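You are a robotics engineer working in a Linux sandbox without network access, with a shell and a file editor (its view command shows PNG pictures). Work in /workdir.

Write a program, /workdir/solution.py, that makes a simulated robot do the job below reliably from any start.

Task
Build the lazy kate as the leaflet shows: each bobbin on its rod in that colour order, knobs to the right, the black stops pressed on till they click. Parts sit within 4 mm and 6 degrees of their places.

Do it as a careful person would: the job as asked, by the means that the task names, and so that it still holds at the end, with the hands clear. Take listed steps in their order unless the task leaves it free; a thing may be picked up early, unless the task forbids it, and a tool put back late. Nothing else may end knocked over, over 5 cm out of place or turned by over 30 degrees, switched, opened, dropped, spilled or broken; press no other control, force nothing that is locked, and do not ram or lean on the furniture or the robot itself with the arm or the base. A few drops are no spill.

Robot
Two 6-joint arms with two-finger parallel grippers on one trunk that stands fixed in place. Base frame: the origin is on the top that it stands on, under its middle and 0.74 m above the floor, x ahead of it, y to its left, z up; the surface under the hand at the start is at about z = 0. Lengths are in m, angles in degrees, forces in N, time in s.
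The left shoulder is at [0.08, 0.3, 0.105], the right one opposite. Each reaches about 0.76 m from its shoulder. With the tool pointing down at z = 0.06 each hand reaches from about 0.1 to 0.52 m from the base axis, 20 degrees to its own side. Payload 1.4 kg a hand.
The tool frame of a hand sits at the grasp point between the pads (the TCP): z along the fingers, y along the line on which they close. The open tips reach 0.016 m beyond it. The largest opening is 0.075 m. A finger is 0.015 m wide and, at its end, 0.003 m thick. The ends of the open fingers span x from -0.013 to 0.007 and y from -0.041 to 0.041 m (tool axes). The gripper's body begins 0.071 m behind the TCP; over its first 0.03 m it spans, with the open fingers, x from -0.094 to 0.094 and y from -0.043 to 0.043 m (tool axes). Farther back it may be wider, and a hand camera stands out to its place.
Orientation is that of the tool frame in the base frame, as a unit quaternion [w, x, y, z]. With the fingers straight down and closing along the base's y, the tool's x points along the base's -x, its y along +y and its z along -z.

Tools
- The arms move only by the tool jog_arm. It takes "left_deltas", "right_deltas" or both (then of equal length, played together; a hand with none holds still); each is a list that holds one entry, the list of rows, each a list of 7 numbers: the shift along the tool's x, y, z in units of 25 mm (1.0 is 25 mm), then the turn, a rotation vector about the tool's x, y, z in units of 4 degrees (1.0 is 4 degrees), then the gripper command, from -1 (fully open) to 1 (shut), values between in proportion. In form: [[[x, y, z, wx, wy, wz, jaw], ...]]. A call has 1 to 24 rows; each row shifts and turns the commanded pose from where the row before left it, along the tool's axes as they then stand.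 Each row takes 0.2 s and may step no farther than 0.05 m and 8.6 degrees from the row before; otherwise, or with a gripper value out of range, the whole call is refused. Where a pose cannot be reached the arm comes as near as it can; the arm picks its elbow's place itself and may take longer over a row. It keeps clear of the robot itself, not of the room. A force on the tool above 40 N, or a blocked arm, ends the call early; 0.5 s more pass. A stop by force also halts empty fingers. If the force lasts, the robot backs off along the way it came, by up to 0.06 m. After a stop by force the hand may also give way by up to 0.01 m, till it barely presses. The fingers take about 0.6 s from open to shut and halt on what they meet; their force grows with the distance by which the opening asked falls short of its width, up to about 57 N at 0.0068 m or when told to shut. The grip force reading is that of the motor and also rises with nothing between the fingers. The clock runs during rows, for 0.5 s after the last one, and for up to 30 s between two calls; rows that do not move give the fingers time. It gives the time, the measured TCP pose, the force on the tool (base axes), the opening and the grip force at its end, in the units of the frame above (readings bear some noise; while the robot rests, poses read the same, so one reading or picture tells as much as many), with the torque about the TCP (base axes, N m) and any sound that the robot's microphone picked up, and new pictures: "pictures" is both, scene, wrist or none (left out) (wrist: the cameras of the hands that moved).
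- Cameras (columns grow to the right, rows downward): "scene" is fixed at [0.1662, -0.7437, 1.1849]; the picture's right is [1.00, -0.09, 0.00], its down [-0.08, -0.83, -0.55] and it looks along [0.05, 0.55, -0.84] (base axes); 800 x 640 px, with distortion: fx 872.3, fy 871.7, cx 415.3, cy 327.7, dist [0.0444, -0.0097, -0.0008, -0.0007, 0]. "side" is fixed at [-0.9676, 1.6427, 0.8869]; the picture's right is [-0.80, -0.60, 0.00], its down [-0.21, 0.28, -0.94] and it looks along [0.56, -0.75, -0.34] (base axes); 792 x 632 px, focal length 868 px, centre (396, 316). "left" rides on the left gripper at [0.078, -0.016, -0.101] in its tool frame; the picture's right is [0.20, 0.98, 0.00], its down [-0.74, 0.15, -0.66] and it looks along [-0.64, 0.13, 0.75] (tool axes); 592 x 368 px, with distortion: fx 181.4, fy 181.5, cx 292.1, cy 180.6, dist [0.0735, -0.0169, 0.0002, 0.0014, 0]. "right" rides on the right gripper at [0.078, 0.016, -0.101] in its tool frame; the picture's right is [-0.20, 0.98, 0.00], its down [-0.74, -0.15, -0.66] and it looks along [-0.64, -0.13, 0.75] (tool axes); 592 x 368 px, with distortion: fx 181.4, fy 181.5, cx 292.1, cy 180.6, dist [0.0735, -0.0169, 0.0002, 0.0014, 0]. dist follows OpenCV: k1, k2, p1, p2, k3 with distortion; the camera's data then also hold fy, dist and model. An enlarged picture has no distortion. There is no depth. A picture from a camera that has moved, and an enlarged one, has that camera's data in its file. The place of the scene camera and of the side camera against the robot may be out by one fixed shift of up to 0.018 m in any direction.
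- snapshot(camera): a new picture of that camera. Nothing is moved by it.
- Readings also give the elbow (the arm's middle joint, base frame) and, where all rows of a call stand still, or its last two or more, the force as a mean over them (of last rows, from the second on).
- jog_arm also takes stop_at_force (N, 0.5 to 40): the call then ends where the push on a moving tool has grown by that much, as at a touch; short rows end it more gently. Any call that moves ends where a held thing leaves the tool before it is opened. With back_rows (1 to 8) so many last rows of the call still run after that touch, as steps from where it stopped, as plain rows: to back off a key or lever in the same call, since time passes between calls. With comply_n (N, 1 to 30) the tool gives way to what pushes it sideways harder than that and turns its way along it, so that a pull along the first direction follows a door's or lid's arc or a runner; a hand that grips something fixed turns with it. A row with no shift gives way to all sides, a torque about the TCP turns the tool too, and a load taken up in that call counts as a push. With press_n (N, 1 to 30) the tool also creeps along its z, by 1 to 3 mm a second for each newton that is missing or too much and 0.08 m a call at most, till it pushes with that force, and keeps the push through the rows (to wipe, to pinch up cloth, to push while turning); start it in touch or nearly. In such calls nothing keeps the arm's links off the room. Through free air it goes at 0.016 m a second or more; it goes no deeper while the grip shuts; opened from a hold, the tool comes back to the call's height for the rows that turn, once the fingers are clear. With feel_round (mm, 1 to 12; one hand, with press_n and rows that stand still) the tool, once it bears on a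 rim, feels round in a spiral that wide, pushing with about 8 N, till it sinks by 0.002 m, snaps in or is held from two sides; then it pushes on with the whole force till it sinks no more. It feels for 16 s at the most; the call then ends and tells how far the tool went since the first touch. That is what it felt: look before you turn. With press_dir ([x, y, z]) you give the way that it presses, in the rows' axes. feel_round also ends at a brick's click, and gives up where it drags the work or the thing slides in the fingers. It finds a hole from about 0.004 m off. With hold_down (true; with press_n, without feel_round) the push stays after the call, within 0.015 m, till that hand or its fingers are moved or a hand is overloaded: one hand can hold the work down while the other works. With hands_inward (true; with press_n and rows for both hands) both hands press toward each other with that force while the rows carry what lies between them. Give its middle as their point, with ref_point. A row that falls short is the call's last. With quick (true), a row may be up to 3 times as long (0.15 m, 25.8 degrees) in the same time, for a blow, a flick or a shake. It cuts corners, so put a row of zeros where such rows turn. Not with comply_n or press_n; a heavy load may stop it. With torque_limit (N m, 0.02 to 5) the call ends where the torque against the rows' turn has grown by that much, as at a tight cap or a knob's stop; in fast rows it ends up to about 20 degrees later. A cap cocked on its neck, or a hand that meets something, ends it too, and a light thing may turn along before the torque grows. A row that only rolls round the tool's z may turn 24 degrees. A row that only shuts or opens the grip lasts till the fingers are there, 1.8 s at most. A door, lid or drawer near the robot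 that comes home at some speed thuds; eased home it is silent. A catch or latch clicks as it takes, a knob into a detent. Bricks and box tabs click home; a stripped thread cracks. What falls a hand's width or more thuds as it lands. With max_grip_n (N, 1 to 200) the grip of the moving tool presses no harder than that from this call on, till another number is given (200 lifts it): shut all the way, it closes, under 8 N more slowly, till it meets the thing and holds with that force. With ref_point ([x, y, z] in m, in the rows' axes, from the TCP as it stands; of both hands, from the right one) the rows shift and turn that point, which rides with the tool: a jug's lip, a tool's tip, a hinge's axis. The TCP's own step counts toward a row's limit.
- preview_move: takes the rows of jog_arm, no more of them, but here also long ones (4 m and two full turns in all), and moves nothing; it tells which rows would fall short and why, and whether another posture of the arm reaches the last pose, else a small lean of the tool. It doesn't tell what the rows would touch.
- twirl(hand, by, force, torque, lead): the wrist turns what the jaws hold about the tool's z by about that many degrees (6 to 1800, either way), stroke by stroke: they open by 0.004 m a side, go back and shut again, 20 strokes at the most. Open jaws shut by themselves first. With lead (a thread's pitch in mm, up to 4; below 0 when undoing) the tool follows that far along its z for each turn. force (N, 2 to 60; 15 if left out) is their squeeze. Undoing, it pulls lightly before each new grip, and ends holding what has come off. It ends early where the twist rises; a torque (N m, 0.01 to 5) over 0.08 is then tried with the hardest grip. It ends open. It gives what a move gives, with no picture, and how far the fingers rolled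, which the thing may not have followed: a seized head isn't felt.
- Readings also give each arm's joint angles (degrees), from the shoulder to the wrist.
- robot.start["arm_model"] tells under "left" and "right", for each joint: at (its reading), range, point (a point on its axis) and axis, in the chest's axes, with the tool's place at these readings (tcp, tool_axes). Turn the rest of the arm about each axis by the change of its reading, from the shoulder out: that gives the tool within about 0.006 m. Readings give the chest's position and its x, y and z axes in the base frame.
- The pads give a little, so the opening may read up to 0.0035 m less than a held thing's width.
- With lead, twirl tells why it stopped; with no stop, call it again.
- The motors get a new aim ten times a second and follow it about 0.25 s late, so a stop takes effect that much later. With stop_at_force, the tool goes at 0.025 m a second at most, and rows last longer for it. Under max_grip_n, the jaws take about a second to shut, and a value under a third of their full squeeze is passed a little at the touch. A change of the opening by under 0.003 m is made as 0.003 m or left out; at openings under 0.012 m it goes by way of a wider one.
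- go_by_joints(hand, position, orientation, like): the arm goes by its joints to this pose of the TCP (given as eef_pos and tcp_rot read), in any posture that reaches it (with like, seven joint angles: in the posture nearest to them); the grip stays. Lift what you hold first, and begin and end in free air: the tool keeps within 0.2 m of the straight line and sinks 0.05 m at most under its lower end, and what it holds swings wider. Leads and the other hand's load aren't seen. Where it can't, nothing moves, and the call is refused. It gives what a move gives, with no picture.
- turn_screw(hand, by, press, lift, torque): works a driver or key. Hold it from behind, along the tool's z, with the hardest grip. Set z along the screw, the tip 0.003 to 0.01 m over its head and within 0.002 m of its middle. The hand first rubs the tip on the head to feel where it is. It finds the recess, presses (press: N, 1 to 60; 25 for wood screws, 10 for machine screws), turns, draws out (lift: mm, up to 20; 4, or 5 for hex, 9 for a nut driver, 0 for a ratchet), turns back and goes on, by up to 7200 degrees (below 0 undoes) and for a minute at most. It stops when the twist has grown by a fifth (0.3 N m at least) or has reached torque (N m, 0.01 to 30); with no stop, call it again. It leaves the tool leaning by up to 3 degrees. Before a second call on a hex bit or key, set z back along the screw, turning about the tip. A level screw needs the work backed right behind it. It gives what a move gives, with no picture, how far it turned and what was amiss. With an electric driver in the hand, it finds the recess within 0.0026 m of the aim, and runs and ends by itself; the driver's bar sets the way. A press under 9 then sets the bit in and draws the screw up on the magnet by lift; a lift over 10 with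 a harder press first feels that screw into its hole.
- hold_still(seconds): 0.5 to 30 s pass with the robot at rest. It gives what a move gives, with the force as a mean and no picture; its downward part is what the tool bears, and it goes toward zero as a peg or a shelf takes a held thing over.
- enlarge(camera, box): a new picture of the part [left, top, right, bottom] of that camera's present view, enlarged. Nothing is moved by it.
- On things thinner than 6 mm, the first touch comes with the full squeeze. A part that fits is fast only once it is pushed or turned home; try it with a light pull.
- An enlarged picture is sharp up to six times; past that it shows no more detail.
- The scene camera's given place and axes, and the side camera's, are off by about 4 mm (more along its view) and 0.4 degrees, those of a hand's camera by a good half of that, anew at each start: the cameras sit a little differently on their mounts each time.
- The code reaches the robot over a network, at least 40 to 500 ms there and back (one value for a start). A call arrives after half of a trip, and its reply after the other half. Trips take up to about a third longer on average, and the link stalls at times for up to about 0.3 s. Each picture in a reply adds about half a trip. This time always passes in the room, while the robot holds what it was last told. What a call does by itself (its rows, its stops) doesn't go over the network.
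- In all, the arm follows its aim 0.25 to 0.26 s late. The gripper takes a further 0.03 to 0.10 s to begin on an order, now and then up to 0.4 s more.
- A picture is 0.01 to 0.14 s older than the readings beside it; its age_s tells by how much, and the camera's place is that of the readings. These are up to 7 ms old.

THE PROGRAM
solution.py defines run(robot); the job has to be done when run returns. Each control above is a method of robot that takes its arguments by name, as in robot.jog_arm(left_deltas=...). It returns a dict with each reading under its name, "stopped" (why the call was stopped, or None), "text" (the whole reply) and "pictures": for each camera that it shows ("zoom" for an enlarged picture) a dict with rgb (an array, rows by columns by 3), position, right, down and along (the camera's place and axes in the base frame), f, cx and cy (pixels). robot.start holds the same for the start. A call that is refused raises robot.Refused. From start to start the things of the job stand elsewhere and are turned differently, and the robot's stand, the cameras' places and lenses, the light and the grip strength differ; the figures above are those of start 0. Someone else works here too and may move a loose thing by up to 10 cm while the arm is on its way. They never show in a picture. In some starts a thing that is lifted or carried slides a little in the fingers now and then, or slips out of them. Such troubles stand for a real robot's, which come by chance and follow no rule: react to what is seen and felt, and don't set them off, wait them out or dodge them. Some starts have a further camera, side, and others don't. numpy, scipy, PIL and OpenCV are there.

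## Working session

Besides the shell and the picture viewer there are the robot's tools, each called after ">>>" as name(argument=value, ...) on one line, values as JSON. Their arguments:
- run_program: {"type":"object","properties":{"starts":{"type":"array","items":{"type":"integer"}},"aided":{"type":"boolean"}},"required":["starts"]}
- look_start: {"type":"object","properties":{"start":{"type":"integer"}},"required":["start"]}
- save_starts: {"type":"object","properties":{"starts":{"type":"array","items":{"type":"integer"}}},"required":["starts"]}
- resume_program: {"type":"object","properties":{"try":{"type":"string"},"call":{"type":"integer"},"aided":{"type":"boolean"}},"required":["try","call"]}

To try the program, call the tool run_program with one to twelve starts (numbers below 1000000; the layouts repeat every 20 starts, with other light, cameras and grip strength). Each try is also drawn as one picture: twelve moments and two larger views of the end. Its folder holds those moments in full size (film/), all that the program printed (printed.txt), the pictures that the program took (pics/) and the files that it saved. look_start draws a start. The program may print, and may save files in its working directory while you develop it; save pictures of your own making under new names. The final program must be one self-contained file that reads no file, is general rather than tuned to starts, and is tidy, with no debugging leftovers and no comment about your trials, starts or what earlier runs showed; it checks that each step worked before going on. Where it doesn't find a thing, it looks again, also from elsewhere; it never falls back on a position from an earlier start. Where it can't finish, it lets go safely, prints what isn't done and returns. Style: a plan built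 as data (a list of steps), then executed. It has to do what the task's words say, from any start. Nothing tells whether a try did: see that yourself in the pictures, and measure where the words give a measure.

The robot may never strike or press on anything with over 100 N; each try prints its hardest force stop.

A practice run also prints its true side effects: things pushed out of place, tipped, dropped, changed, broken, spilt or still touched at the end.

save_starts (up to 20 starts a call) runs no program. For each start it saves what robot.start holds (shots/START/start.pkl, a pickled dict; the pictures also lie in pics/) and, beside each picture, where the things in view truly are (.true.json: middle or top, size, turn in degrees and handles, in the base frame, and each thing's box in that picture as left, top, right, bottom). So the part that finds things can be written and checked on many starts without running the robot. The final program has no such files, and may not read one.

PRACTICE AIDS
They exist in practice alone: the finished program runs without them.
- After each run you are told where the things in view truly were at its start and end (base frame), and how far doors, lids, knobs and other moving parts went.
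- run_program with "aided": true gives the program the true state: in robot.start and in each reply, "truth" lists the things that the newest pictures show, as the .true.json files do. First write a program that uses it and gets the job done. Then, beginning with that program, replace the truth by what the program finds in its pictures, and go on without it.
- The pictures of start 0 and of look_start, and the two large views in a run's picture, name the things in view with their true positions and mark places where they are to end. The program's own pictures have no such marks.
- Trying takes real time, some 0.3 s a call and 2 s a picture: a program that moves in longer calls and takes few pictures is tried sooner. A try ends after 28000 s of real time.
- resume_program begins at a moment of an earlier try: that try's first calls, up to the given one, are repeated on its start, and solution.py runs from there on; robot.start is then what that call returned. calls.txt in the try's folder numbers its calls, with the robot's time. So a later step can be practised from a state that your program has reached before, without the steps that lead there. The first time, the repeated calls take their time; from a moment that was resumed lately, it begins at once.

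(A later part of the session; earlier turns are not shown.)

```bash
cd /workdir && ls && wc -l src/*.py && cat src/a_geometry.py src/b_shapes.py src/c_parts.py
```

```text
__pycache__
build.py
cal1.py
cal2.py
cal3.py
cal4.py
cams.pkl
common.py
dev.py
dims.json
exp_lib.py
f1.txt
f2.txt
fake.py
hook.py
kin0.py
pics
resume.txt
runs
sheet.py
shots
skimage_free.py
solution.py
src
start0
t1.py
t2.py
t3.py
t4.py
t5.py
t6.py
truth_all.txt
view
x1.py
x2.py
  110 src/a_geometry.py
  129 src/b_shapes.py
  108 src/c_parts.py
  335 src/d_vision.py
  228 src/e_arms.py
  376 src/f_job.py
 1286 total
from collections import namedtuple
from functools import cached_property, lru_cache
from itertools import product

import cv2
import numpy as np
from scipy.spatial import ConvexHull
from scipy.spatial.transform import Rotation

MM = 0.001
DEG = np.pi / 180
X, Y, Z = np.eye(3)
SIGNS = np.array(list(product((-1, 1), repeat=3)))


# ---------------------------------------------------------------- rigid motions

def rot(vector):
    return cv2.Rodrigues(np.asarray(vector, float))[0]


def rotvec(matrix):
    return Rotation.from_matrix(matrix[:3, :3]).as_rotvec()


def pose(position=(0, 0, 0), rotation=None):
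    T = np.eye(4)
    T[:3, 3] = position
    if rotation is not None:
        T[:3, :3] = rotation
    return T


def shift(x=0.0, y=0.0, z=0.0):
    """A translation given in millimetres."""
    return pose(np.array([x, y, z]) * MM)


def turn(axis, degrees):
    return pose(rotation=rot(axis * degrees * DEG))


def inv(T):
    return pose(-T[:3, :3].T @ T[:3, 3], T[:3, :3].T)


def apply(T, points):
    return np.asarray(points) @ T[:3, :3].T + T[:3, 3]


def unit(v):
    return v / (np.linalg.norm(v, axis=-1, keepdims=True) + 1e-12)


def skew(v):
    return np.cross(np.eye(3), v)


def adjoint(T):
    """Carries a twist (shift, turn) from the frame T into the frame that T is given in."""
    R = T[:3, :3]
    return np.block([[R, skew(T[:3, 3]) @ R], [np.zeros((3, 3)), R]])


def twist_pose(twist):
    return pose(twist[:3], rot(twist[3:]))


def pose_twist(T):
    return np.r_[T[:3, 3], rotvec(T)]


def spread(mm, degrees):
    """Standard deviations of a twist."""
    return np.r_[np.broadcast_to(mm, 3) * MM, np.broadcast_to(degrees, 3) * DEG]


def square(matrix):
    """The rotation that is nearest to a matrix of rounded numbers."""
    u, _, v = np.linalg.svd(matrix)
    return u @ v


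def gap(A, B):
    """Millimetres and degrees between two poses."""
    return np.linalg.norm(A[:3, 3] - B[:3, 3]) / MM, np.linalg.norm(rotvec(A[:3, :3].T @ B[:3, :3])) / DEG


def blend(A, B, share):
    return pose(A[:3, 3] + share * (B[:3, 3] - A[:3, 3]), A[:3, :3] @ rot(share * rotvec(A[:3, :3].T @ B[:3, :3])))


def glide(poses, mm, degrees):
    """The poses after the first, with others between them so that no step is longer than given."""
    steps = []
    for A, B in zip(poses, poses[1:]):
        count = max(int(np.ceil(max(np.divide(gap(A, B), (mm, degrees))) - 1e-6)), 1)
        steps += [blend(A, B, (k + 1) / count) for k in range(count)]
    return steps


def aim(yaw=0.0, lean_y=0.0, lean_x=0.0):
    """The tool pointing down, turned about the vertical, then with its fingers leaning towards +y and +x."""
    return turn(Y, -lean_x) @ turn(X, lean_y) @ turn(Z, yaw) @ turn(Y, 180)


def level(T):
    """The frame rolled about its y axis till its z axis is as upright as can be."""
    x = unit(np.cross(T[:3, 1], Z))
    return pose(T[:3, 3], np.c_[x, T[:3, 1], np.cross(x, T[:3, 1])])


# ---------------------------------------------------------------- shapes (sizes in millimetres)

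COLOURS = {
    "mat": (75, 72, 75), "rail": (185, 140, 82), "base": (215, 148, 82), "board": (125, 74, 48),
    "flange": (205, 152, 92), "knob": (205, 135, 75), "steel": (175, 165, 150), "stop": (50, 47, 49),
    "post": (110, 62, 38), "finger": (70, 67, 65),
    "red": (195, 28, 22), "teal": (70, 145, 112), "yellow": (235, 168, 25),
}
UNKNOWN, SCREEN, AIR = "unknown", "screen", "air"


def tone(rgb):
    """Log brightness and two log colour ratios: their steps don't depend on gain or colour cast."""
    log = np.log(np.asarray(rgb, np.float32) + 12)
    r, g, b = log[..., 0], log[..., 1], log[..., 2]
    return np.stack([(r + g + b) / 3, r - g, g - b], -1)


def circle(centre, axis, radius, count):
    a = np.roll(axis, 1)
    angle = np.linspace(0, 2 * np.pi, count, endpoint=False)[:, None]
    radial = np.cos(angle) * a + np.sin(angle) * np.cross(axis, a)
    return centre + radius * radial, radial


class Shape:
    """Convex solids, which hide things and give colours, and the edges that show in a picture."""

    def __init__(self):
        self.solids, self.edges, self.tubes, self.triangles = [], [], [], []

    def solid(self, corners, material):
        corners = np.asarray(corners, float) * MM
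        hull = ConvexHull(corners)
        self.triangles += list(corners[hull.simplices])
        planes = np.unique(hull.equations.round(6), axis=0)
        centre = (corners.min(0) + corners.max(0)) / 2
        self.solids.append((planes, centre, np.linalg.norm(corners - centre, axis=1).max(), material))
        return self

    def line(self, a, b, hollow=(0, 0, 0)):
        """A straight edge; `hollow` points to the side on which a recess lies."""
        a, b = np.asarray(a, float), np.asarray(b, float)
        length = np.linalg.norm(b - a)
        count = max(int(round(length)), 2)
        points = a + (np.arange(count)[:, None] + 0.5) / count * (b - a)
        self.edges.append(np.c_[points * MM, np.tile(np.r_[(b - a) / count * MM, hollow], (count, 1))])
        return self

    def ring(self, centre, axis, radius, hollow=False):
        points, radial = circle(np.asarray(centre, float), axis, radius, 96)
        steps = np.cross(axis, radial) * radius * 2 * np.pi / 96
        self.edges.append(np.c_[points * MM, steps * MM, -radial * hollow])
        return self

    def box(self, centre, size, material, edges=True):
        corners = np.asarray(centre) + SIGNS * np.asarray(size) / 2
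        for i in range(8):
            for bit in (1, 2, 4):
                if edges and not i & bit:
                    self.line(corners[i], corners[i | bit])
        return self.solid(corners, material)

    def lathe(self, axis, profile, material, rings=None):
        """A convex turned solid; the profile lists (place along the axis, radius)."""
        for i in range(len(profile)) if rings is None else rings:
            self.ring(axis * profile[i][0], axis, profile[i][1])
        self.tubes += [(axis, *np.array([*a, *b]) * MM) for a, b in zip(profile, profile[1:])]
        return self.solid(np.vstack([circle(axis * h, axis, r, 24)[0] for h, r in profile]), material)

    @cached_property
    def skin(self):
        """Points all over the surface, a few millimetres apart."""
        points = []
        for a, b, c in self.triangles:
            count = int(max(np.linalg.norm([a - b, b - c, c - a], axis=1)) / (4 * MM)) + 1
            u, v = (w[..., None] / count for w in np.triu_indices(count + 1))
            points.append(a + u * (b - a) + (1 - v) * (c - a))
        points = np.vstack(points)
        return points[np.unique(np.round(points / (4 * MM)), axis=0, return_index=True)[1]]

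    def distance(self, points, T, limit):
        """How near points come to the solids at the pose T, up to a limit; below zero inside them."""
        middle = points.mean(0)
        extent = np.abs(points - middle).max() * np.sqrt(3)
        middle, local = apply(inv(T), middle), None
        for planes, centre, radius, _ in self.solids:
            if np.max(planes[:, :3] @ middle + planes[:, 3]) < extent + limit:
                local = apply(inv(T), points) if local is None else local
                near = local[np.sum((local - centre) ** 2, 1) < (radius + max(limit, 0)) ** 2]
                if len(near):
                    limit = min(limit, (planes[:, :3] @ near.T + planes[:, 3:]).max(0).min())
        return limit

    def outline(self, eye):
        """Rows of (point, step along the edge, side of a recess) for an eye in the shape's frame."""
        rows = list(self.edges)
        for axis, h0, r0, h1, r1 in self.tubes:
            across = eye - axis * (eye @ axis)
            cos = (r0 + (r1 - r0) / (h1 - h0) * (eye @ axis - h0)) / (np.linalg.norm(across) + 1e-9)
            if abs(cos) < 0.99:
                count = max(int(round(2 * abs(h1 - h0) / MM)), 2)
                share = (np.arange(count)[:, None] + 0.5) / count
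                for side in (-1, 1):
                    radial = cos * unit(across) + side * np.sqrt(1 - cos * cos) * np.cross(axis, unit(across))
                    a, b = axis * h0 + r0 * radial, axis * h1 + r1 * radial
                    rows.append(np.c_[a + share * (b - a), np.tile(np.r_[(b - a) / count, 0, 0, 0], (count, 1))])
        return np.vstack(rows) if rows else np.zeros((0, 9))

    def hits(self, eye, rays):
        """For each solid that some rays may meet: those rays, where they enter it and its core, and the face."""
        for planes, centre, radius, material in self.solids:
            along = rays @ (centre - eye)
            gap2 = np.sum((centre - eye) ** 2)
            near = np.flatnonzero((gap2 - along ** 2 < radius ** 2) & (along > -radius))
            if material == AIR or not len(near):
                continue
            rate = rays[near] @ planes[:, :3].T
            rate[np.abs(rate) < 1e-9] = 1e-9
            height = planes[:, :3] @ eye + planes[:, 3]
            entries = []
            for skin in (0.3 * MM, 0.0):
                t = -(height + skin) / rate
                inward = np.where(rate < 0, t, -np.inf)
                first = inward.max(1)
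                entries.append(np.where((first < np.where(rate > 0, t, np.inf).min(1)) & (first > 0), first, np.inf))
            yield near, entries[1], entries[0], planes[inward.argmax(1), :3], material


# ---------------------------------------------------------------- the parts and the gripper

MAT_TOP = 8
SLOT_X, SLOT_Y, SLOT_FLOOR, POST_X = 12, 51, -2, -107
HOLE_PITCH, HOLE_Z = 68, 12
ROD_TIP = 141


def base_shape():
    shape = Shape().box((0, 0, -0.1), (248, 144, 19.8), "base").ring((POST_X, 0, 9.8), Z, 6.3, True)
    for y in (-SLOT_Y, SLOT_Y):
        for s in (-1, 1):
            shape.line((SLOT_X - 100.3, y + s * 6.3, 9.8), (SLOT_X + 100.3, y + s * 6.3, 9.8), -s * Y)
            shape.line((SLOT_X + s * 100.3, y - 6.3, 9.8), (SLOT_X + s * 100.3, y + 6.3, 9.8), -s * X)
    return shape


def board_shape():
    shape = Shape().box((0, 0, -0.1), (199.8, 12, 61.8), "board")
    for x in (-HOLE_PITCH, 0, HOLE_PITCH):
        for y in (-6, 6):
            shape.ring((x, y, HOLE_Z), Y, 3.4, True)
    return shape


def bobbin_shape(colour):
    shape = Shape().lathe(Y, [(-37.4, 20), (-22.5, 22), (22.5, 22), (37.4, 20)], colour, (0, 3))
    for s in (-1, 1):
        shape.lathe(Y, [(s * 37.4, 27), (s * 41.6, 27), (s * 42.6, 26)], "flange", (0, 2))
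        shape.ring((0, s * 42.6, 0), Y, 4.1, True)
    return shape


def rod_shape():
    """Its origin is the middle of the knob."""
    shape = Shape().lathe(Y, [(-12, 8), (-9, 11), (9, 11), (12, 9)], "knob")
    return shape.lathe(Y, [(12, 3), (ROD_TIP - 4.8, 3), (ROD_TIP, 0.4)], "steel", (0, 2))


def stop_shape():
    return Shape().lathe(Y, [(-9.6, 11), (5.6, 11), (9.6, 8)], "stop").ring((0, -9.6, 0), Y, 2.8, True)


def post_shape():
    """Its origin is the middle of the foot."""
    shape = Shape().lathe(Z, [(0, 5.9), (67.5, 5.9), (68.5, 4.9)], "post")
    shape.ring((0, 0, 78), X, 9.6).ring((0, 0, 78), X, 7.5)
    return shape.box((0, 0, 78), (2, 19, 19), AIR, False)


def tray_shape():
    """The mat with the cradles that the parts come in; its origin is on the table."""
    shape = Shape().box((2, 0, 5), (282, 851, 6), "mat", False).box((2, 0, 3.5), (290, 860, 7), "rail", False)

    def cradle(x, y, size):
        shape.box((x, y, MAT_TOP + size[2] / 2), size, "rail")

    for s in (-1, 1):
        shape.line((2 + s * 141, -420, MAT_TOP), (2 + s * 141, 420, MAT_TOP))
        shape.line((-135, s * 425.5, MAT_TOP), (139, s * 425.5, MAT_TOP))
        for x in (-87.8, 2.2, 92.2):
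            cradle(x + s * 21, 165, (5.8, 92, 4.2))
        for x in (-97.8, -42.8, 12.2):
            cradle(x + s * 10.5, 265, (3.8, 20, 2.2))
        for y in (335, 395):
            cradle(2, y + s * 10.4, (120, 7, 11.1))
    cradle(92, 265, (31.7, 31.7, 17.3))
    cradle(2, -261.7, (194, 8, 19.3))
    cradle(2, -377.8, (194, 8, 11.3))
    return shape


# Cross sections of a finger: height, front, back, inner face, outer face.
FINGER = [(16, 7, -5.2, 0, 3), (-10.5, 7.35, -29, 1, 7.5), (-40, 7.75, -55, 2, 19.2),
          (-48, 8, -72, 2.3, 23), (-55, 8, -96, 2.5, 23), (-65, 8, -96, 3, 23)]


@lru_cache(maxsize=64)
def gripper_shape(opening):
    shape = Shape()
    for s in (-1, 1):
        sections = [[(x, s * (opening / 2 + y), z) for x in (front, back) for y in (inner, outer)]
                    for z, front, back, inner, outer in FINGER]
        for lower, upper in zip(sections, sections[1:]):
            shape.solid(lower + upper, "finger")
        tip, bend, root = sections[:3]
        for a, b in ((tip[1], bend[1]), (bend[1], root[1]), (tip[0], tip[1]), (tip[0], tip[2]), (tip[2], bend[2])):
            shape.line(a, b)
    shape.box((-43, 0, -72), (110, max(92, opening + 46), 28), SCREEN, False)
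    shape.box((-44, 0, -140), (62, 62, 110), SCREEN, False)
    return shape.box((30, 0, -122), (90, 46, 16), SCREEN, False).box((86, 0, -110), (30, 64, 30), SCREEN, False)


def link_shape(joints):
    """The upper arm, the forearm and the wrist, roughly."""
    shape, ball = Shape(), np.vstack([np.eye(3), -np.eye(3), SIGNS / np.sqrt(3)])
    balls = [joint / MM + radius * ball for joint, radius in zip(joints[1:], (55, 100, 60, 50, 35))]
    for a, b in zip(balls, balls[1:]):
        shape.solid(np.vstack([a, b]), SCREEN)
    return shape


def surroundings_shape():
    """Room that is left to the things round the tray."""
    shape = Shape().solid([(x, y, z) for x, z in ((150, 0), (275, 270), (400, 0)) for y in (-350, 350)], AIR)
    return shape.box((0, 565, 55), (400, 200, 110), AIR, False).box((0, -565, 33), (400, 200, 66), AIR, False)
```

```bash
cd /workdir && cat src/d_vision.py
```

```text
# ---------------------------------------------------------------- what is where, and how surely

class Node:
    """A rigid thing or a camera, placed against its parent. Its unknowns are a twist in its own axes."""
    size = 6

    def __init__(self, name, local, shape=None, parent=None):
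        self.name, self.local, self.shape, self.parent = name, local, shape, parent
        self.slot = slice(0, 0)

    @property
    def T(self):
        return self.local if self.parent is None else self.parent.T @ self.local

    def basis(self):
        return np.eye(6)[:, :self.size]

    def nudge(self, step):
        self.local = self.local @ twist_pose(self.basis() @ step)

    def memento(self):
        return self.local

    def restore(self, memento):
        self.local = memento


class View:
    """A picture and the node of the camera that took it."""

    def __init__(self, picture, camera):
        self.camera, self.rgb = camera, picture["rgb"]
        self.focus = np.array([picture["f"], picture.get("fy", picture["f"])])
        self.centre = np.array([picture["cx"], picture["cy"]]) + PIXEL_ORIGIN
        self.dist = picture.get("dist")
        self.extent = np.array(self.rgb.shape[1::-1])
        self.smooth = cv2.GaussianBlur(self.rgb.astype(np.float32), (0, 0), 0.6)

    def pixels(self, points):
        """Pixels of points that are given in the camera's frame."""
        p = points[..., :2] / np.maximum(points[..., 2:], 1e-3)
        if self.dist is not None:
            k1, k2, p1, p2, _ = self.dist
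            x, y = p[..., 0], p[..., 1]
            r2 = np.minimum(x * x + y * y, 3.5)
            gain = 1 + k1 * r2 + k2 * r2 * r2
            p = np.stack([x * gain + 2 * p1 * x * y + p2 * (r2 + 2 * x * x),
                          y * gain + 2 * p2 * x * y + p1 * (r2 + 2 * y * y)], -1)
        return p * self.focus + self.centre

    def inside(self, uv, margin):
        return np.all((uv > margin) & (uv < self.extent - 1 - margin), -1)

    def colours(self, uv, image=None):
        uv = uv.astype(np.float32)
        return cv2.remap(self.smooth if image is None else image, uv[..., 0], uv[..., 1], cv2.INTER_LINEAR,
                         borderMode=cv2.BORDER_REPLICATE)


PIXEL_ORIGIN = -0.5


def camera_pose(picture):
    return pose(picture["position"], square(np.array([picture["right"], picture["down"], picture["along"]]).T))


def edge_odds(step, expected, known):
    """Log odds that a step of tone is the expected edge rather than a plain face or another edge."""
    def density(centre, width):
        return np.exp(-0.5 * np.sum(((step - centre) / width) ** 2, -1)) / np.prod(width, -1)

    chroma = np.linalg.norm(expected[..., 1:], axis=-1, keepdims=True)
    width = np.concatenate([0.35 + 0.2 * np.abs(expected[..., :1]) + 0.1 * chroma,
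                            0.07 + 0.15 * chroma + 0.15 * np.abs(expected[..., 1:])], -1)
    any_edge = density(0, np.array([0.7, 0.3, 0.3]))
    plain = density(0, np.array([0.06, 0.035, 0.035]))
    this_edge = np.where(known, density(0.85 * expected, width), any_edge)
    return np.clip(np.log((0.9 * this_edge + 0.1 * any_edge + 1e-9) / (0.3 * plain + 0.7 * any_edge + 1e-9)) + 1, -2, 4)


class Marks:
    """Points on the edges that a view should show, with the step of tone to expect across each."""

    def __init__(self, world, view, things, spacing, reach):
        self.view, self.things = view, things
        camera = view.camera.T
        rows = []
        for index, thing in enumerate(things):
            T = inv(camera) @ thing.T
            outline = thing.shape.outline(inv(T)[:3, 3])
            points = apply(T, outline[:, :3])
            uv = view.pixels(points)
            seen = (points[:, 2] > 0.015) & view.inside(uv, 3)
            outline, points, uv = outline[seen], points[seen], uv[seen]
            along = view.pixels(points + outline[:, 3:6] @ T[:3, :3].T) - uv
            hollow = view.pixels(points + 0.1 * MM * outline[:, 6:] @ T[:3, :3].T) - uv
            travelled = np.cumsum(np.linalg.norm(along, axis=1)) // spacing
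            pick = np.flatnonzero(np.diff(travelled, prepend=0))
            normal = unit(along)[:, ::-1] * [1, -1]
            rows.append(np.c_[np.full(len(uv), index), outline[:, :3], points, uv, normal,
                              np.sign(np.sum(hollow * normal, 1))][pick])
        rows = np.vstack(rows)
        points, normal = rows[:, 4:7], rows[:, 9:11]
        aside = np.c_[normal, np.zeros(len(rows))] * points[:, 2:] * reach / view.focus[0]
        rays = unit(np.vstack([points, points + aside, points - aside])) @ camera[:3, :3].T
        core, look, owner, screened = (a.reshape(3, len(rows), *a.shape[1:]) for a in world.cast(camera[:3, 3], rays))
        own = np.array([world.nodes.index(t) for t in things])[rows[:, 0].astype(int)]
        for side, sign in ((1, 1), (2, -1)):
            look[side, (rows[:, 11] == sign) & (owner[side] == own), 0] -= 0.75
        distance = np.linalg.norm(points, axis=1)
        keep = (core[0] > distance - 0.1 * MM) & np.all(screened > distance, 0)
        expected = (look[1] - look[2])[keep]
        self.known = ~np.isnan(expected[:, 0])
        self.expected = np.nan_to_num(expected)
        self.owner, self.local = rows[keep, 0].astype(int), rows[keep, 1:4]
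        self.normal = normal[keep]

    def __len__(self):
        return len(self.owner)

    def linearise(self, world):
        """The marks' pixels, and how they move with the world's unknowns."""
        to_camera = inv(self.view.camera.T)
        own_motion = world.motion(self.view.camera)
        uv, jacobian = np.zeros((len(self), 2)), np.zeros((len(self), 2, world.count))
        for index, thing in enumerate(self.things):
            mine = self.owner == index
            points = apply(to_camera @ thing.T, self.local[mine])
            uv[mine] = self.view.pixels(points)
            by_shift = np.stack([self.view.pixels(points + 1e-5 * axis) - uv[mine] for axis in (X, Y, Z)], -1) / 1e-5
            by_twist = np.concatenate([by_shift, np.cross(points[:, None], by_shift)], -1)
            jacobian[mine] = by_twist @ (adjoint(to_camera) @ (world.motion(thing) - own_motion))
        return uv, jacobian

    def odds(self, uv, reach, image=None):
        """Edge odds with the marks at these pixels (marks by trials by 2)."""
        aside = reach * self.normal[:, None]
        step = tone(self.view.colours(uv + aside, image)) - tone(self.view.colours(uv - aside, image))
        return np.where(self.view.inside(uv, 1), edge_odds(step, self.expected[:, None], self.known[:, None, None][..., 0]), -0.5)

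    def candidates(self, uv, span, count=4):
        """The clearest edges along each mark's normal: their offsets in pixels and their odds."""
        offsets = np.arange(-span - 2.5, span + 2.6, 0.5)
        track = uv[:, None] + offsets[:, None] * self.normal[:, None]
        tangent = (self.normal[:, ::-1] * [-1, 1])[:, None]
        profile = sum(self.view.colours(track + k * tangent) for k in (-1.5, 0, 1.5)) / 3
        slope = np.linalg.norm(profile[:, 6:-2] - profile[:, 2:-6], axis=-1)
        tones = tone(profile)
        odds = edge_odds(tones[:, 8:] - tones[:, :-8], self.expected[:, None], self.known[:, None])[:, 1:-1]
        before, here, after = slope[:, :-2], slope[:, 1:-1], slope[:, 2:]
        odds[(here <= before) | (here < after) | (here < 4) | ~self.view.inside(track[:, 5:-5], 2)] = -np.inf
        best = np.argsort(-odds, 1)[:, :count]
        place = offsets[5:-5] + 0.25 * (before - after) / np.minimum(before - 2 * here + after, -1e-6)
        return np.take_along_axis(place, best, 1), np.take_along_axis(odds, best, 1)


class World:
    """All nodes with one joint covariance, corrected by fitting edges to pictures (an iterated Kalman filter)."""

    def __init__(self):
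        self.nodes, self.count, self.cov = [], 0, np.zeros((0, 0))
        self.random = np.random.default_rng(0)

    def add(self, node, deviation=()):
        node.slot = slice(self.count, self.count + node.size)
        self.nodes.append(node)
        self.count += node.size
        self.cov = np.pad(self.cov, (0, node.size))
        self.loosen(node, deviation)
        return node

    def loosen(self, node, deviation):
        self.cov[node.slot, node.slot] += np.diag(np.square(deviation))

    def motion(self, node):
        """The node's twist in the base frame per unit of each unknown."""
        result = np.zeros((6, self.count))
        while node is not None:
            result[:, node.slot] = adjoint(node.T) @ node.basis()
            node = node.parent
        return result

    def hand_over(self, node, parent):
        """Let the node ride with another parent from now on."""
        change = np.eye(self.count)
        change[node.slot] = adjoint(inv(node.T)) @ (self.motion(node) - self.motion(parent))
        node.local = node.T if parent is None else inv(parent.T) @ node.T
        node.parent = parent
        self.cov = change @ self.cov @ change.T

    def put(self, node, parent, local, deviation):
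        """Forget where the node was thought to be, and place it anew."""
        node.parent, node.local = parent, local
        self.cov[node.slot], self.cov[:, node.slot] = 0, 0
        self.loosen(node, deviation)

    def doubt(self, node, against, point=(0, 0, 0)):
        """Standard deviations (mm, degrees) of a point of the node against another node, in the latter's axes."""
        frame = pose(apply(node.T, np.asarray(point) * MM), against.T[:3, :3])
        J = adjoint(inv(frame)) @ (self.motion(node) - self.motion(against))
        return np.sqrt(np.maximum(np.diag(J @ self.cov @ J.T), 0)) / spread(1, 1)

    def cast(self, eye, rays):
        """Per ray: distance to the first core, tone and node of the first face, distance to the first screen."""
        depth, core, screened = np.full((3, len(rays)), np.inf)
        look, owner = np.full((len(rays), 3), np.nan), np.full(len(rays), -1)
        for index, node in enumerate(self.nodes):
            if node.shape is None:
                continue
            T = node.T
            for near, entry, deep, face, material in node.shape.hits(apply(inv(T), eye), rays @ T[:3, :3]):
                if material == SCREEN:
                    screened[near] = np.minimum(screened[near], entry)
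                    continue
                core[near] = np.minimum(core[near], deep)
                first = entry < depth[near]
                depth[near[first]], owner[near[first]] = entry[first], index
                shade = 0.4 * (face[first] @ T[2, :3] - 1)
                look[near[first]] = np.nan if material == UNKNOWN else tone(COLOURS[material]) + shade[:, None] * X
        return core, look, owner, screened

    def memento(self):
        return [node.memento() for node in self.nodes], self.cov.copy()

    def restore(self, memento):
        for node, kept in zip(self.nodes, memento[0]):
            node.restore(kept)
        self.cov = memento[1].copy()

    def fit(self, views, things):
        """Correct all unknowns so that the edges of these things lie on those in the views."""
        values, vectors = np.linalg.eigh(self.cov)
        root = (vectors * np.sqrt(np.maximum(values, 0)))[:, values > 1e-13]
        start = self.memento()

        def move_to(state):
            self.restore(start)
            step = root @ state
            for node in self.nodes:
                if node.size:
                    node.nudge(step[node.slot])

        def sight(spacing, reach):
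            marks = [m for m in (Marks(self, view, things, spacing, reach) for view in views) if len(m)]
            return [(m, uv, jacobian @ root) for m in marks for uv, jacobian in [m.linearise(self)]]

        state, covariance = np.zeros(root.shape[1]), np.eye(root.shape[1])
        sights = sight(7, 3)
        if not sights:
            return {}
        blur = np.percentile(np.concatenate([np.linalg.norm(J, axis=(1, 2)) for _, _, J in sights]), 80)
        while blur > 2.5:
            reach = float(np.clip(blur / 2.5, 2.5, 9))
            state, covariance = self._gather(sight(max(9, 2 * reach), reach), state, covariance, reach)
            move_to(state)
            blur = 0 if reach < 4 else 1.2 * reach
        for widths in ((3, 2.2, 1.6, 1.2, 1), (1.4, 1, 0.8, 0.6, 0.6)):
            sights = sight(6, 2)
            if not sights:
                break
            state, covariance, support = self._settle(sights, state, widths)
            move_to(state)
        self.cov = root @ covariance @ root.T
        self.surprise = np.linalg.norm(state)
        self.sights = sights
        return support if sights else {}

    def search(self, view, things, reach, step, yaws, count):
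        """The likeliest places of things that moved together on the table, as poses of the first of them."""
        first, kept, found = things[0], things[0].local, []
        image = cv2.GaussianBlur(view.smooth, (0, 0), 1.2)
        ticks = np.arange(-reach, reach + 1, step) * MM
        offsets = np.stack(np.meshgrid(ticks, ticks, [0]), -1).reshape(-1, 3)
        to_camera, start = inv(view.camera.T), first.T
        for yaw in yaws:
            turned = pose(start[:3, 3], turn(Z, yaw)[:3, :3] @ start[:3, :3])
            first.local = kept @ inv(start) @ turned
            marks = Marks(self, view, things, 9, 3)
            if len(marks):
                points = np.vstack([apply(things[i].T, p) for i, p in zip(marks.owner, marks.local)])
                score = np.concatenate([marks.odds(view.pixels(apply(to_camera, points[:, None] + part)), 3, image).sum(0)
                                        for part in np.array_split(offsets, len(offsets) // 1000 + 1)])
                grid = score.reshape(len(ticks), -1).astype(np.float32)
                peaks = np.flatnonzero(grid == cv2.dilate(grid, np.ones((5, 5))))
                found += [(score[i], pose(offsets[i]) @ turned) for i in peaks[np.argsort(-score[peaks])[:count]]]
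        first.local = kept
        return sorted(found, key=lambda pair: -pair[0])[:count]

    def _gather(self, sights, state, covariance, reach):
        """Random search, narrowing step by step, for the state with the best edge odds."""
        images = [cv2.GaussianBlur(m.view.smooth, (0, 0), reach / 2.5) for m, _, _ in sights]
        flat = np.vstack([J.reshape(-1, len(state)) for _, _, J in sights])
        root = np.linalg.cholesky(covariance)
        _, gains, directions = np.linalg.svd(flat @ root, full_matrices=False)
        axes = root @ directions[gains > 0.5 * np.sqrt(len(flat) / 2)].T if gains[0] > 0.5 * np.sqrt(len(flat) / 2) else root @ directions[:1].T
        trials = self.random.normal(size=(900, axes.shape[1])) * 1.2
        trials[0] = 0
        for _ in range(7):
            score = -0.5 * np.sum((state + trials @ axes.T) ** 2, 1) * 4
            for (marks, uv, J), image in zip(sights, images):
                moved = uv[:, None] + np.einsum("nij,tj->nti", J @ axes, trials, optimize=True)
                score += np.maximum(marks.odds(moved, reach, image), -0.5).sum(0)
            elite = trials[np.argsort(-score)[:24]]
            parents = elite[self.random.integers(0, 24, (3, 300))]
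            parents[0] = elite[(24 * self.random.random(300) ** 2).astype(int)]
            trials = np.vstack([elite, parents[0] + 0.4 * (parents[1] - parents[2])
                                + 0.02 * self.random.normal(size=parents[0].shape)])
        narrow = flat.T @ flat / (len(flat) * (reach / 4) ** 2)
        return state + axes @ elite[0], np.linalg.inv(np.eye(len(state)) + narrow)

    def _settle(self, sights, origin, widths):
        """Least squares on the nearest fitting edges, with a narrowing tolerance."""
        found = [m.candidates(uv, np.ceil(3 * widths[0])) for m, uv, _ in sights]
        offsets, odds = (np.vstack(a) for a in zip(*found))
        J = np.vstack([np.einsum("ni,nij->nj", m.normal, jacobian) for m, _, jacobian in sights])
        owners = np.concatenate([m.owner for m, _, _ in sights])
        state = origin
        for width in widths:
            misses = offsets - (J @ (state - origin))[:, None]
            belief = np.exp(np.minimum(odds, 2.5) - 0.5 * (misses / width) ** 2)
            belief /= belief.sum(1, keepdims=True) + 1
            weight = belief.sum(1)
            goal = (belief * offsets).sum(1) / (weight + 1e-9) + J @ origin
            trust = weight / (EDGE_NOISE * width / widths[-1]) ** 2
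            covariance = np.linalg.inv(np.eye(len(state)) + J.T @ (J * trust[:, None]))
            state = covariance @ (J.T @ (trust * goal))
        self.residuals = goal - J @ state, weight
        things = sights[0][0].things
        return state, covariance, {thing: (float(np.sum(weight[owners == i] > 0.4)), int(np.sum(owners == i)))
                                   for i, thing in enumerate(things)}


EDGE_NOISE = 1.2
```

```bash
cd /workdir && cat src/e_arms.py; cat hook.py build.py x2.py
```

```text
# ---------------------------------------------------------------- the arms

JOINTS = [0, 1, 3, 4, 5, 6]
JOINT_DOUBT = np.array([1, 1, 1.2, 2.5, 2.2, 2.2]) * DEG
PLAY = spread(1.0, 0.35)
FULL_OPENING = 75


class Hand(Node):
    """A gripper. Its unknowns are the offsets of the six joint readings and a play that changes as it moves."""
    size = 12

    def __init__(self, side, start):
        super().__init__(side, np.eye(4))
        model, chest = start["arm_model"][side], pose(start["chest position"], np.transpose(start["chest axes"]))
        self.zero, self.limits = np.radians(model["at"])[JOINTS], np.radians(model["range"])[JOINTS]
        self.pivots = apply(chest, np.array(model["point"])[JOINTS])
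        self.axes = unit(np.array(model["axis"])[JOINTS]) @ chest[:3, :3].T
        self.home = chest @ pose(model["tcp"], square(np.transpose(model["tool_axes"])))
        self.errors = np.zeros(12)
        self.read(start)
        self.command, self.asked_opening, self.held = self.reading, FULL_OPENING, None
        self.mount = inv(self.reading) @ camera_pose(start["pictures"][side])

    def chain(self, joints):
        """The tool's pose, its twist per joint and the joints' places."""
        R, t, axes, pivots = np.eye(3), np.zeros(3), [], []
        for axis, pivot, angle in zip(self.axes, self.pivots, joints - self.zero):
            axes.append(R @ axis)
            pivots.append(R @ pivot + t)
            R = R @ rot(axis * angle)
            t = pivots[-1] - R @ pivot
        T = pose(t, R) @ self.home
        return T, np.c_[np.cross(axes, T[:3, 3] - pivots) @ T[:3, :3], axes @ T[:3, :3]].T, np.array(pivots)

    def solve(self, T):
        """The joint readings at which the tool truly has this pose, or None."""
        joints = self.zero.copy()
        joints[0] = np.arctan2(*(T[1::-1, 3] - self.pivots[0, 1::-1]))
        for _ in range(50):
            now, jacobian, _ = self.chain(joints)
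            miss = pose_twist(inv(now) @ T)
            if np.abs(miss).max() < 1e-4:
                return joints - self.errors[:6]
            step = np.linalg.solve(jacobian.T @ jacobian + 1e-5 * np.eye(6), jacobian.T @ miss)
            joints += step * min(1, 0.5 / np.abs(step).max())
        return None

    def slack(self, T):
        """Degrees left to the nearest joint limit at this pose."""
        joints = self.solve(T)
        return -90 if joints is None else np.min([joints - self.limits[:, 0], self.limits[:, 1] - joints]) / DEG

    def error(self, joints):
        """The true pose of the tool as seen from the pose that is read."""
        return inv(self.chain(joints)[0]) @ self.chain(joints + self.errors[:6])[0] @ twist_pose(self.errors[6:])

    def reading_at(self, T):
        joints = self.solve(T)
        return T @ inv(self.error(self.joints if joints is None else joints))

    def read(self, reply):
        w, *xyz = reply[self.name + "_tcp_rot"]
        self.reading = pose(reply[self.name + "_eef_pos"], Rotation.from_quat([*xyz, w]).as_matrix())
        self.joints = np.radians(reply[self.name + "_joint angles"])[JOINTS]
        self.force = np.array(reply[self.name + "_force"])
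        self.opening = reply[self.name + "_grip_width"] / MM
        self.shape = gripper_shape(round(self.opening, 1))
        self.twists = np.c_[self.chain(self.joints + self.errors[:6])[1], np.eye(6)]
        self.restore(self.errors)

    def basis(self):
        return self.twists

    def nudge(self, step):
        self.restore(self.errors + step)

    def memento(self):
        return self.errors

    def restore(self, memento):
        self.errors = memento
        self.local = self.reading @ self.error(self.joints)


class Setback(Exception):
    """Something didn't go as planned; the step is to be tried again."""


class Scenery(Node):
    """Something that is only in the way."""
    size = 0


class Rig:
    """The robot's motions and cameras, which keep the world model up to date."""

    def __init__(self, robot):
        self.robot, self.world = robot, World()
        self.left, self.right = self.hands = [Hand(side, robot.start) for side in ("left", "right")]
        for hand in self.hands:
            self.world.add(hand, np.r_[JOINT_DOUBT, PLAY])
            hand.camera = self.world.add(Node(hand.name, hand.mount, parent=hand), spread(2, 0.25))
            hand.links = self.world.add(Scenery("links", np.eye(4), link_shape(hand.chain(hand.joints)[2])))
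        self.scene = self.world.add(Node("scene", camera_pose(robot.start["pictures"]["scene"])), spread(7, 0.4))
        self.lenses = {camera: View(robot.start["pictures"][camera.name], camera)
                       for camera in (self.scene, self.left.camera, self.right.camera)}

    def call(self, tool, **arguments):
        reply = getattr(self.robot, tool)(**arguments)
        for hand in self.hands:
            joints = hand.joints
            hand.read(reply)
            keep = np.r_[np.ones(6), np.full(6, np.exp(-np.linalg.norm(hand.joints - joints) / (50 * DEG)))]
            hand.restore(hand.errors * keep)
            self.world.cov[hand.slot] *= keep[:, None]
            self.world.cov[:, hand.slot] *= keep
            self.world.loosen(hand, np.r_[np.zeros(6), PLAY * np.sqrt(1.01 - keep[-1] ** 2)])
            hand.links.shape = link_shape(hand.chain(hand.joints)[2])
        return reply

    def play(self, tracks, **options):
        """Send each hand along its list of commanded poses; gives the last reply."""
        count = max(map(len, tracks.values()))
        for first in range(0, count, 24):
            pieces = {hand: [hand.command] + [track[min(k, len(track) - 1)] for k in range(first, min(first + 24, count))]
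                      for hand, track in tracks.items()}
            rows = {hand.name + "_deltas": [[[*(pose_twist(inv(A) @ B) / spread(25, 4)).tolist(),
                                              1 - 2 * hand.asked_opening / FULL_OPENING]
                                             for A, B in zip(piece, piece[1:])]] for hand, piece in pieces.items()}
            reply = self.call("jog_arm", **rows, **options)
            for hand, piece in pieces.items():
                hand.command = piece[-1]
                if reply["stopped"]:
                    hand.command = min(glide(piece, 0.3, 0.3), key=lambda T: sum(gap(T, hand.reading)))
            if reply["stopped"]:
                break
        return reply

    def move(self, paths, speed=25, **options):
        """Move the hands through true poses, by at most `speed` millimetres a row."""
        return self.play({hand: glide([hand.command] + [hand.reading_at(T) for T in path], speed, min(speed / 3, 8))
                          for hand, path in paths.items()}, **options)

    def nudge(self, hand, goals, speed, **options):
        """As `move`, but reckoned from where the hand has come to rest, so that its lag is kept out."""
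        lag = hand.command @ inv(hand.reading)
        return self.play({hand: glide([hand.command] + [lag @ hand.reading_at(T) for T in goals], speed, speed / 2)},
                         **options)

    def settle(self, hand, goal, mm=0.6, degrees=0.4, point=np.eye(4)):
        """Work a point that rides with the hand towards its goal, against the friction of the joints."""
        for _ in range(5):
            miss = gap(hand.T @ point, goal @ point)
            if miss[0] < mm and miss[1] < degrees:
                break
            share = np.clip(1 - 1 / max(miss[0], 1), 0.55, 1)
            self.play({hand: glide([hand.command, hand.command @ inv(hand.T) @ blend(hand.T, goal, share)], 4, 2)})

    def grip(self, hand, opening):
        hand.asked_opening = opening
        return self.play({hand: [hand.command] * 2})

    def clearance(self, hand, T, ignore=(), opening=None, limit=14):
        """Millimetres between the hand at this pose, with what it holds, and all else."""
        points = apply(T, gripper_shape(round(hand.opening if opening is None else opening)).skin)
        if hand.held:
            points = np.vstack([points, apply(T @ hand.held.local, hand.held.shape.skin)])
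        room = min(limit * MM, points[:, 2].min())
        for node in self.world.nodes:
            if node.shape is not None and node not in (hand, hand.links, hand.held, *ignore):
                room = node.shape.distance(points, node.T, room)
        return room / MM

    def within_reach(self, hand, T):
        """The pose, leaning away from the shoulder by as little as brings it within the joints' ranges."""
        axis = unit(np.cross(T[:3, 3] - hand.pivots[0], Z))
        leans = [pose(T[:3, 3], turn(axis, lean)[:3, :3] @ T[:3, :3]) for lean in (0, 6, 12, 18, 24, 30, -8, -16)]
        return next((lean for lean in leans if hand.slack(lean) > 3), None)

    def route(self, hand, goal):
        """Poses that take the hand to the goal, over all that is in the way."""
        opening = hand.opening if hand.held else max(hand.opening, hand.asked_opening)
        stations, joints = [hand.T, goal], hand.solve(goal)
        if joints is None:
            raise Setback(f"the {hand.name} hand can't reach its goal")
        if gap(*stations)[1] > 110:
            stations.insert(1, pose(blend(*stations, 0.5)[:3, 3], hand.chain((hand.joints + joints) / 2)[0][:3, :3]))
        for margin in (10, 4, -5):
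            for height in np.arange(max(hand.T[2, 3], goal[2, 3]), 0.25, 0.012):
                ends = [pose((*T[:2, 3], height), T[:3, :3]) for T in stations]
                way = []
                for T in ends[:1] + glide(ends, 22, 8):
                    T = self.within_reach(hand, T)
                    if T is None or self.clearance(hand, T, opening=opening) < margin:
                        break
                    way.append(T)
                else:
                    return way + [goal]
        raise Setback(f"the {hand.name} hand has no free way")

    def travel(self, hand, goal):
        for _ in range(2):
            reply = self.move({hand: self.route(hand, goal)})
            if reply["stopped"]:
                raise Setback(reply["stopped"])
            if np.all(np.less(gap(hand.reading, hand.command), (4.5, 2))):
                break
            hand.command = hand.reading

    def picture(self, camera, points=None, zoom=1.0):
        """A view from a camera, enlarged round these points by `zoom` at the most."""
        lens = self.lenses[camera]
        if points is None:
            picture = self.robot.snapshot(camera=camera.name)["pictures"][camera.name]
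        else:
            uv = np.clip(lens.pixels(apply(inv(camera.T), np.atleast_2d(points))), 0, lens.extent)
            half = lens.extent / 2 * np.clip(np.max(1.1 * np.ptp(uv, axis=0) / lens.extent), 1 / zoom, 1)
            middle = np.clip((uv.min(0) + uv.max(0)) / 2, half, lens.extent - half)
            box = np.r_[middle - half, middle + half].tolist()
            picture = self.robot.enlarge(camera=camera.name, box=box)["pictures"]["zoom"]
        if camera.parent is not None:
            hand = camera.parent
            hand.reading = camera_pose(picture) @ inv(hand.mount)
            hand.restore(hand.errors)
        return View(picture, camera)


# ================================================================ development only
import pickle as _pk, time as _time, os as _os, sys as _sys, types as _types, glob as _glob
np.set_printoptions(precision=1, suppress=True, linewidth=220)
_S = dict(n=0, t=0, t0=_time.time(), fit=0)
def log(*a): print(*a, file=open("log.txt", "a"))
def tw(T): return pose_twist(T) / spread(1, 1)
class _Proxy:
    def __init__(s, r): s._r = r; s.start = r.start; s.Refused = r.Refused
    def __getattr__(s, k):
        f = getattr(s._r, k)
        def g(**kw):
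            _S["n"] += 1
            return f(**kw)
        return g
_call = Rig.call
def _logged(self, tool, **kw):
    r = _call(self, tool, **kw); _S["t"] = r["time"]
    o = f"#{_S['n']} t={r['time']} " + " ".join(f"{k}={v}" for k, v in kw.items() if "deltas" not in k) + (f" STOP[{r['stopped'][:150]}]" if r["stopped"] else "")
    for h in self.hands:
        if h.name + "_deltas" in kw:
            d = np.r_[(h.reading[:3, 3] - h.command[:3, 3]) / MM, rotvec(h.reading[:3, :3] @ h.command[:3, :3].T) / DEG]
            o += f" | {h.name[0]}{len(kw[h.name + '_deltas'][0])} at {h.T[:3, 3] / MM} off {d} F {h.force} w {h.opening:.1f}"
    skip = ("time", "left_", "right_", "chest", "stopped", "left joints", "right joints")
    log(o, *["<" + l[:260] + ">" for l in r["text"].split("\n") if l and not l.startswith(skip)])
    return r
Rig.call = _logged
_fit = World.fit
def _drawn(self, views, things):
    t = _time.process_time(); sup = _fit(self, views, things); _S["fit"] += 1; t = _time.process_time() - t
    _os.makedirs("fit", exist_ok=True)
    for k, (m, _, _) in enumerate(self.sights if sup else []):
        im = m.view.rgb.copy(); uv, _ = m.linearise(self); off, odds = m.candidates(uv, 3); ok = ((np.abs(off) < 1) & (odds > 0)).any(1)
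        for p, o in zip(np.round(uv).astype(int), ok):
            if 0 <= p[0] < im.shape[1] and 0 <= p[1] < im.shape[0]: im[p[1], p[0]] = (0, 255, 0) if o else (255, 0, 255)
        cv2.imwrite(f"fit/{_S['n']:03d}_{k}{m.view.camera.name}.png", im[:, :, ::-1])
    log(f"#{_S['n']} fit {t:.1f}s surprise {self.surprise:.1f} " + " ".join(f"{''.join(w[:3] for w in n.name.split())}:{a:.0f}/{b}" for n, (a, b) in sup.items() if b > 15 and (a < 0.7 * b or n.parent is not None and n.parent.name != 'tray' or n.name == 'base')))
    return sup
World.fit = _drawn
def checkpoint(job, tag=""):
    state = dict(n=_S["n"], t=_S["t"], cov=job.world.cov, nodes=[(n.name, n.memento(), None if n.parent is None else job.world.nodes.index(n.parent)) for n in job.world.nodes],
                 hands=[(h.command, h.asked_opening, None if h.held is None else job.world.nodes.index(h.held), h.mount) for h in job.hands], tag=tag,
                 extra={k: v for k, v in vars(job).items() if k in ("clicked", "hands_ready")})
    _pk.dump(state, open(f"state_{_S['n']:03d}.pkl", "wb")); log(f"=== checkpoint {_S['n']} {tag} t={_S['t']} real={_time.time() - _S['t0']:.0f}")
def revive(robot):
    """A Job as it was at the call from which this try resumes."""
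    run, n = open("/workdir/resume.txt").read().split()
    state = _pk.load(open(f"/workdir/runs/{run}/state_{int(n):03d}.pkl", "rb"))
    now = robot.start; robot.start = _pk.load(open(f"/workdir/runs/{run}/start.pkl", "rb")); _pk.dump(robot.start, open("start.pkl", "wb"))
    job = Job(robot); N = job.world.nodes
    for h in job.hands: h.read(now if "left_eef_pos" in now else robot.hold_still(seconds=0.5)); h.links.shape = link_shape(h.chain(h.joints)[2])
    for node, (name, m, p) in zip(N, state["nodes"]): node.parent = None if p is None else N[p]; node.restore(m)
    for h, (c, o, held, mount) in zip(job.hands, state["hands"]): h.command, h.asked_opening, h.held, h.mount = c, o, None if held is None else N[held], mount
    job.world.cov = state["cov"]; vars(job).update(state["extra"]); _S["n"] = state["n"]
    return job, state["tag"]
def begin(robot):
    robot = _Proxy(robot)
    if robot.start.get("time", 1) > 0.5 or "arm_model" not in robot.start: return revive(robot)
    _pk.dump({k: v for k, v in robot.start.items()}, open("start.pkl", "wb"))
    return Job(robot), None
import sys,glob
src=''.join(open(f).read() for f in sorted(glob.glob('/workdir/src/*.py')))
if len(sys.argv)>1: src+=open('/workdir/hook.py').read()+open(sys.argv[1]).read()
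open('/workdir/solution.py','w').write(src); compile(src,'solution.py','exec')
def run(robot):
    j, tag = begin(robot); L, R, w = j.left, j.right, j.world; B = j.base; b = L.held
    C = shift(z=8) @ L.command
    j.play({L: [C]})
    log("zero rows")
    for k in range(5): j.play({L: [C]})
    log("long zero rows")
    for k in range(3): j.play({L: [C] * 8})
    log("hold")
    for k in range(3):
        j.call("hold_still", seconds=1.5); log((L.reading[:3, 3] - C[:3, 3]) / MM)
    log("from above slowly")
    for k in range(4):
        j.play({L: [shift(z=8) @ C] + glide([shift(z=8) @ C, C], 1, 1)})
    log("from the side slowly")
    for k in range(4):
        j.play({L: [shift(y=6) @ C] + glide([shift(y=6) @ C, C], 1, 1)})
    log("dither")
    for k in range(4):
        j.play({L: [shift(*(np.array([1, 1, 1]) * a)) @ C for a in (2, -2, 1.5, -1.5, 1, -1, 0.5, -0.5, 0)]})
    log("small steps y")
    for k in range(8):
        j.play({L: [shift(y=0.3 * (k + 1)) @ C]})
    log("press")
    C = shift(y=15, z=-10) @ C
    j.play({L: [C]})
    for k in range(8):
        j.play({L: [shift(z=-2 * (k + 1)) @ C] * 3})
    log("stay")
    for k in range(3): j.play({L: [L.command] * 3})
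    log("slide")
    C = L.command
    for k in range(6): j.play({L: [shift(y=-1 * (k + 1)) @ C] * 2})
    j.play({L: [shift(z=25) @ L.command] * 2})
```

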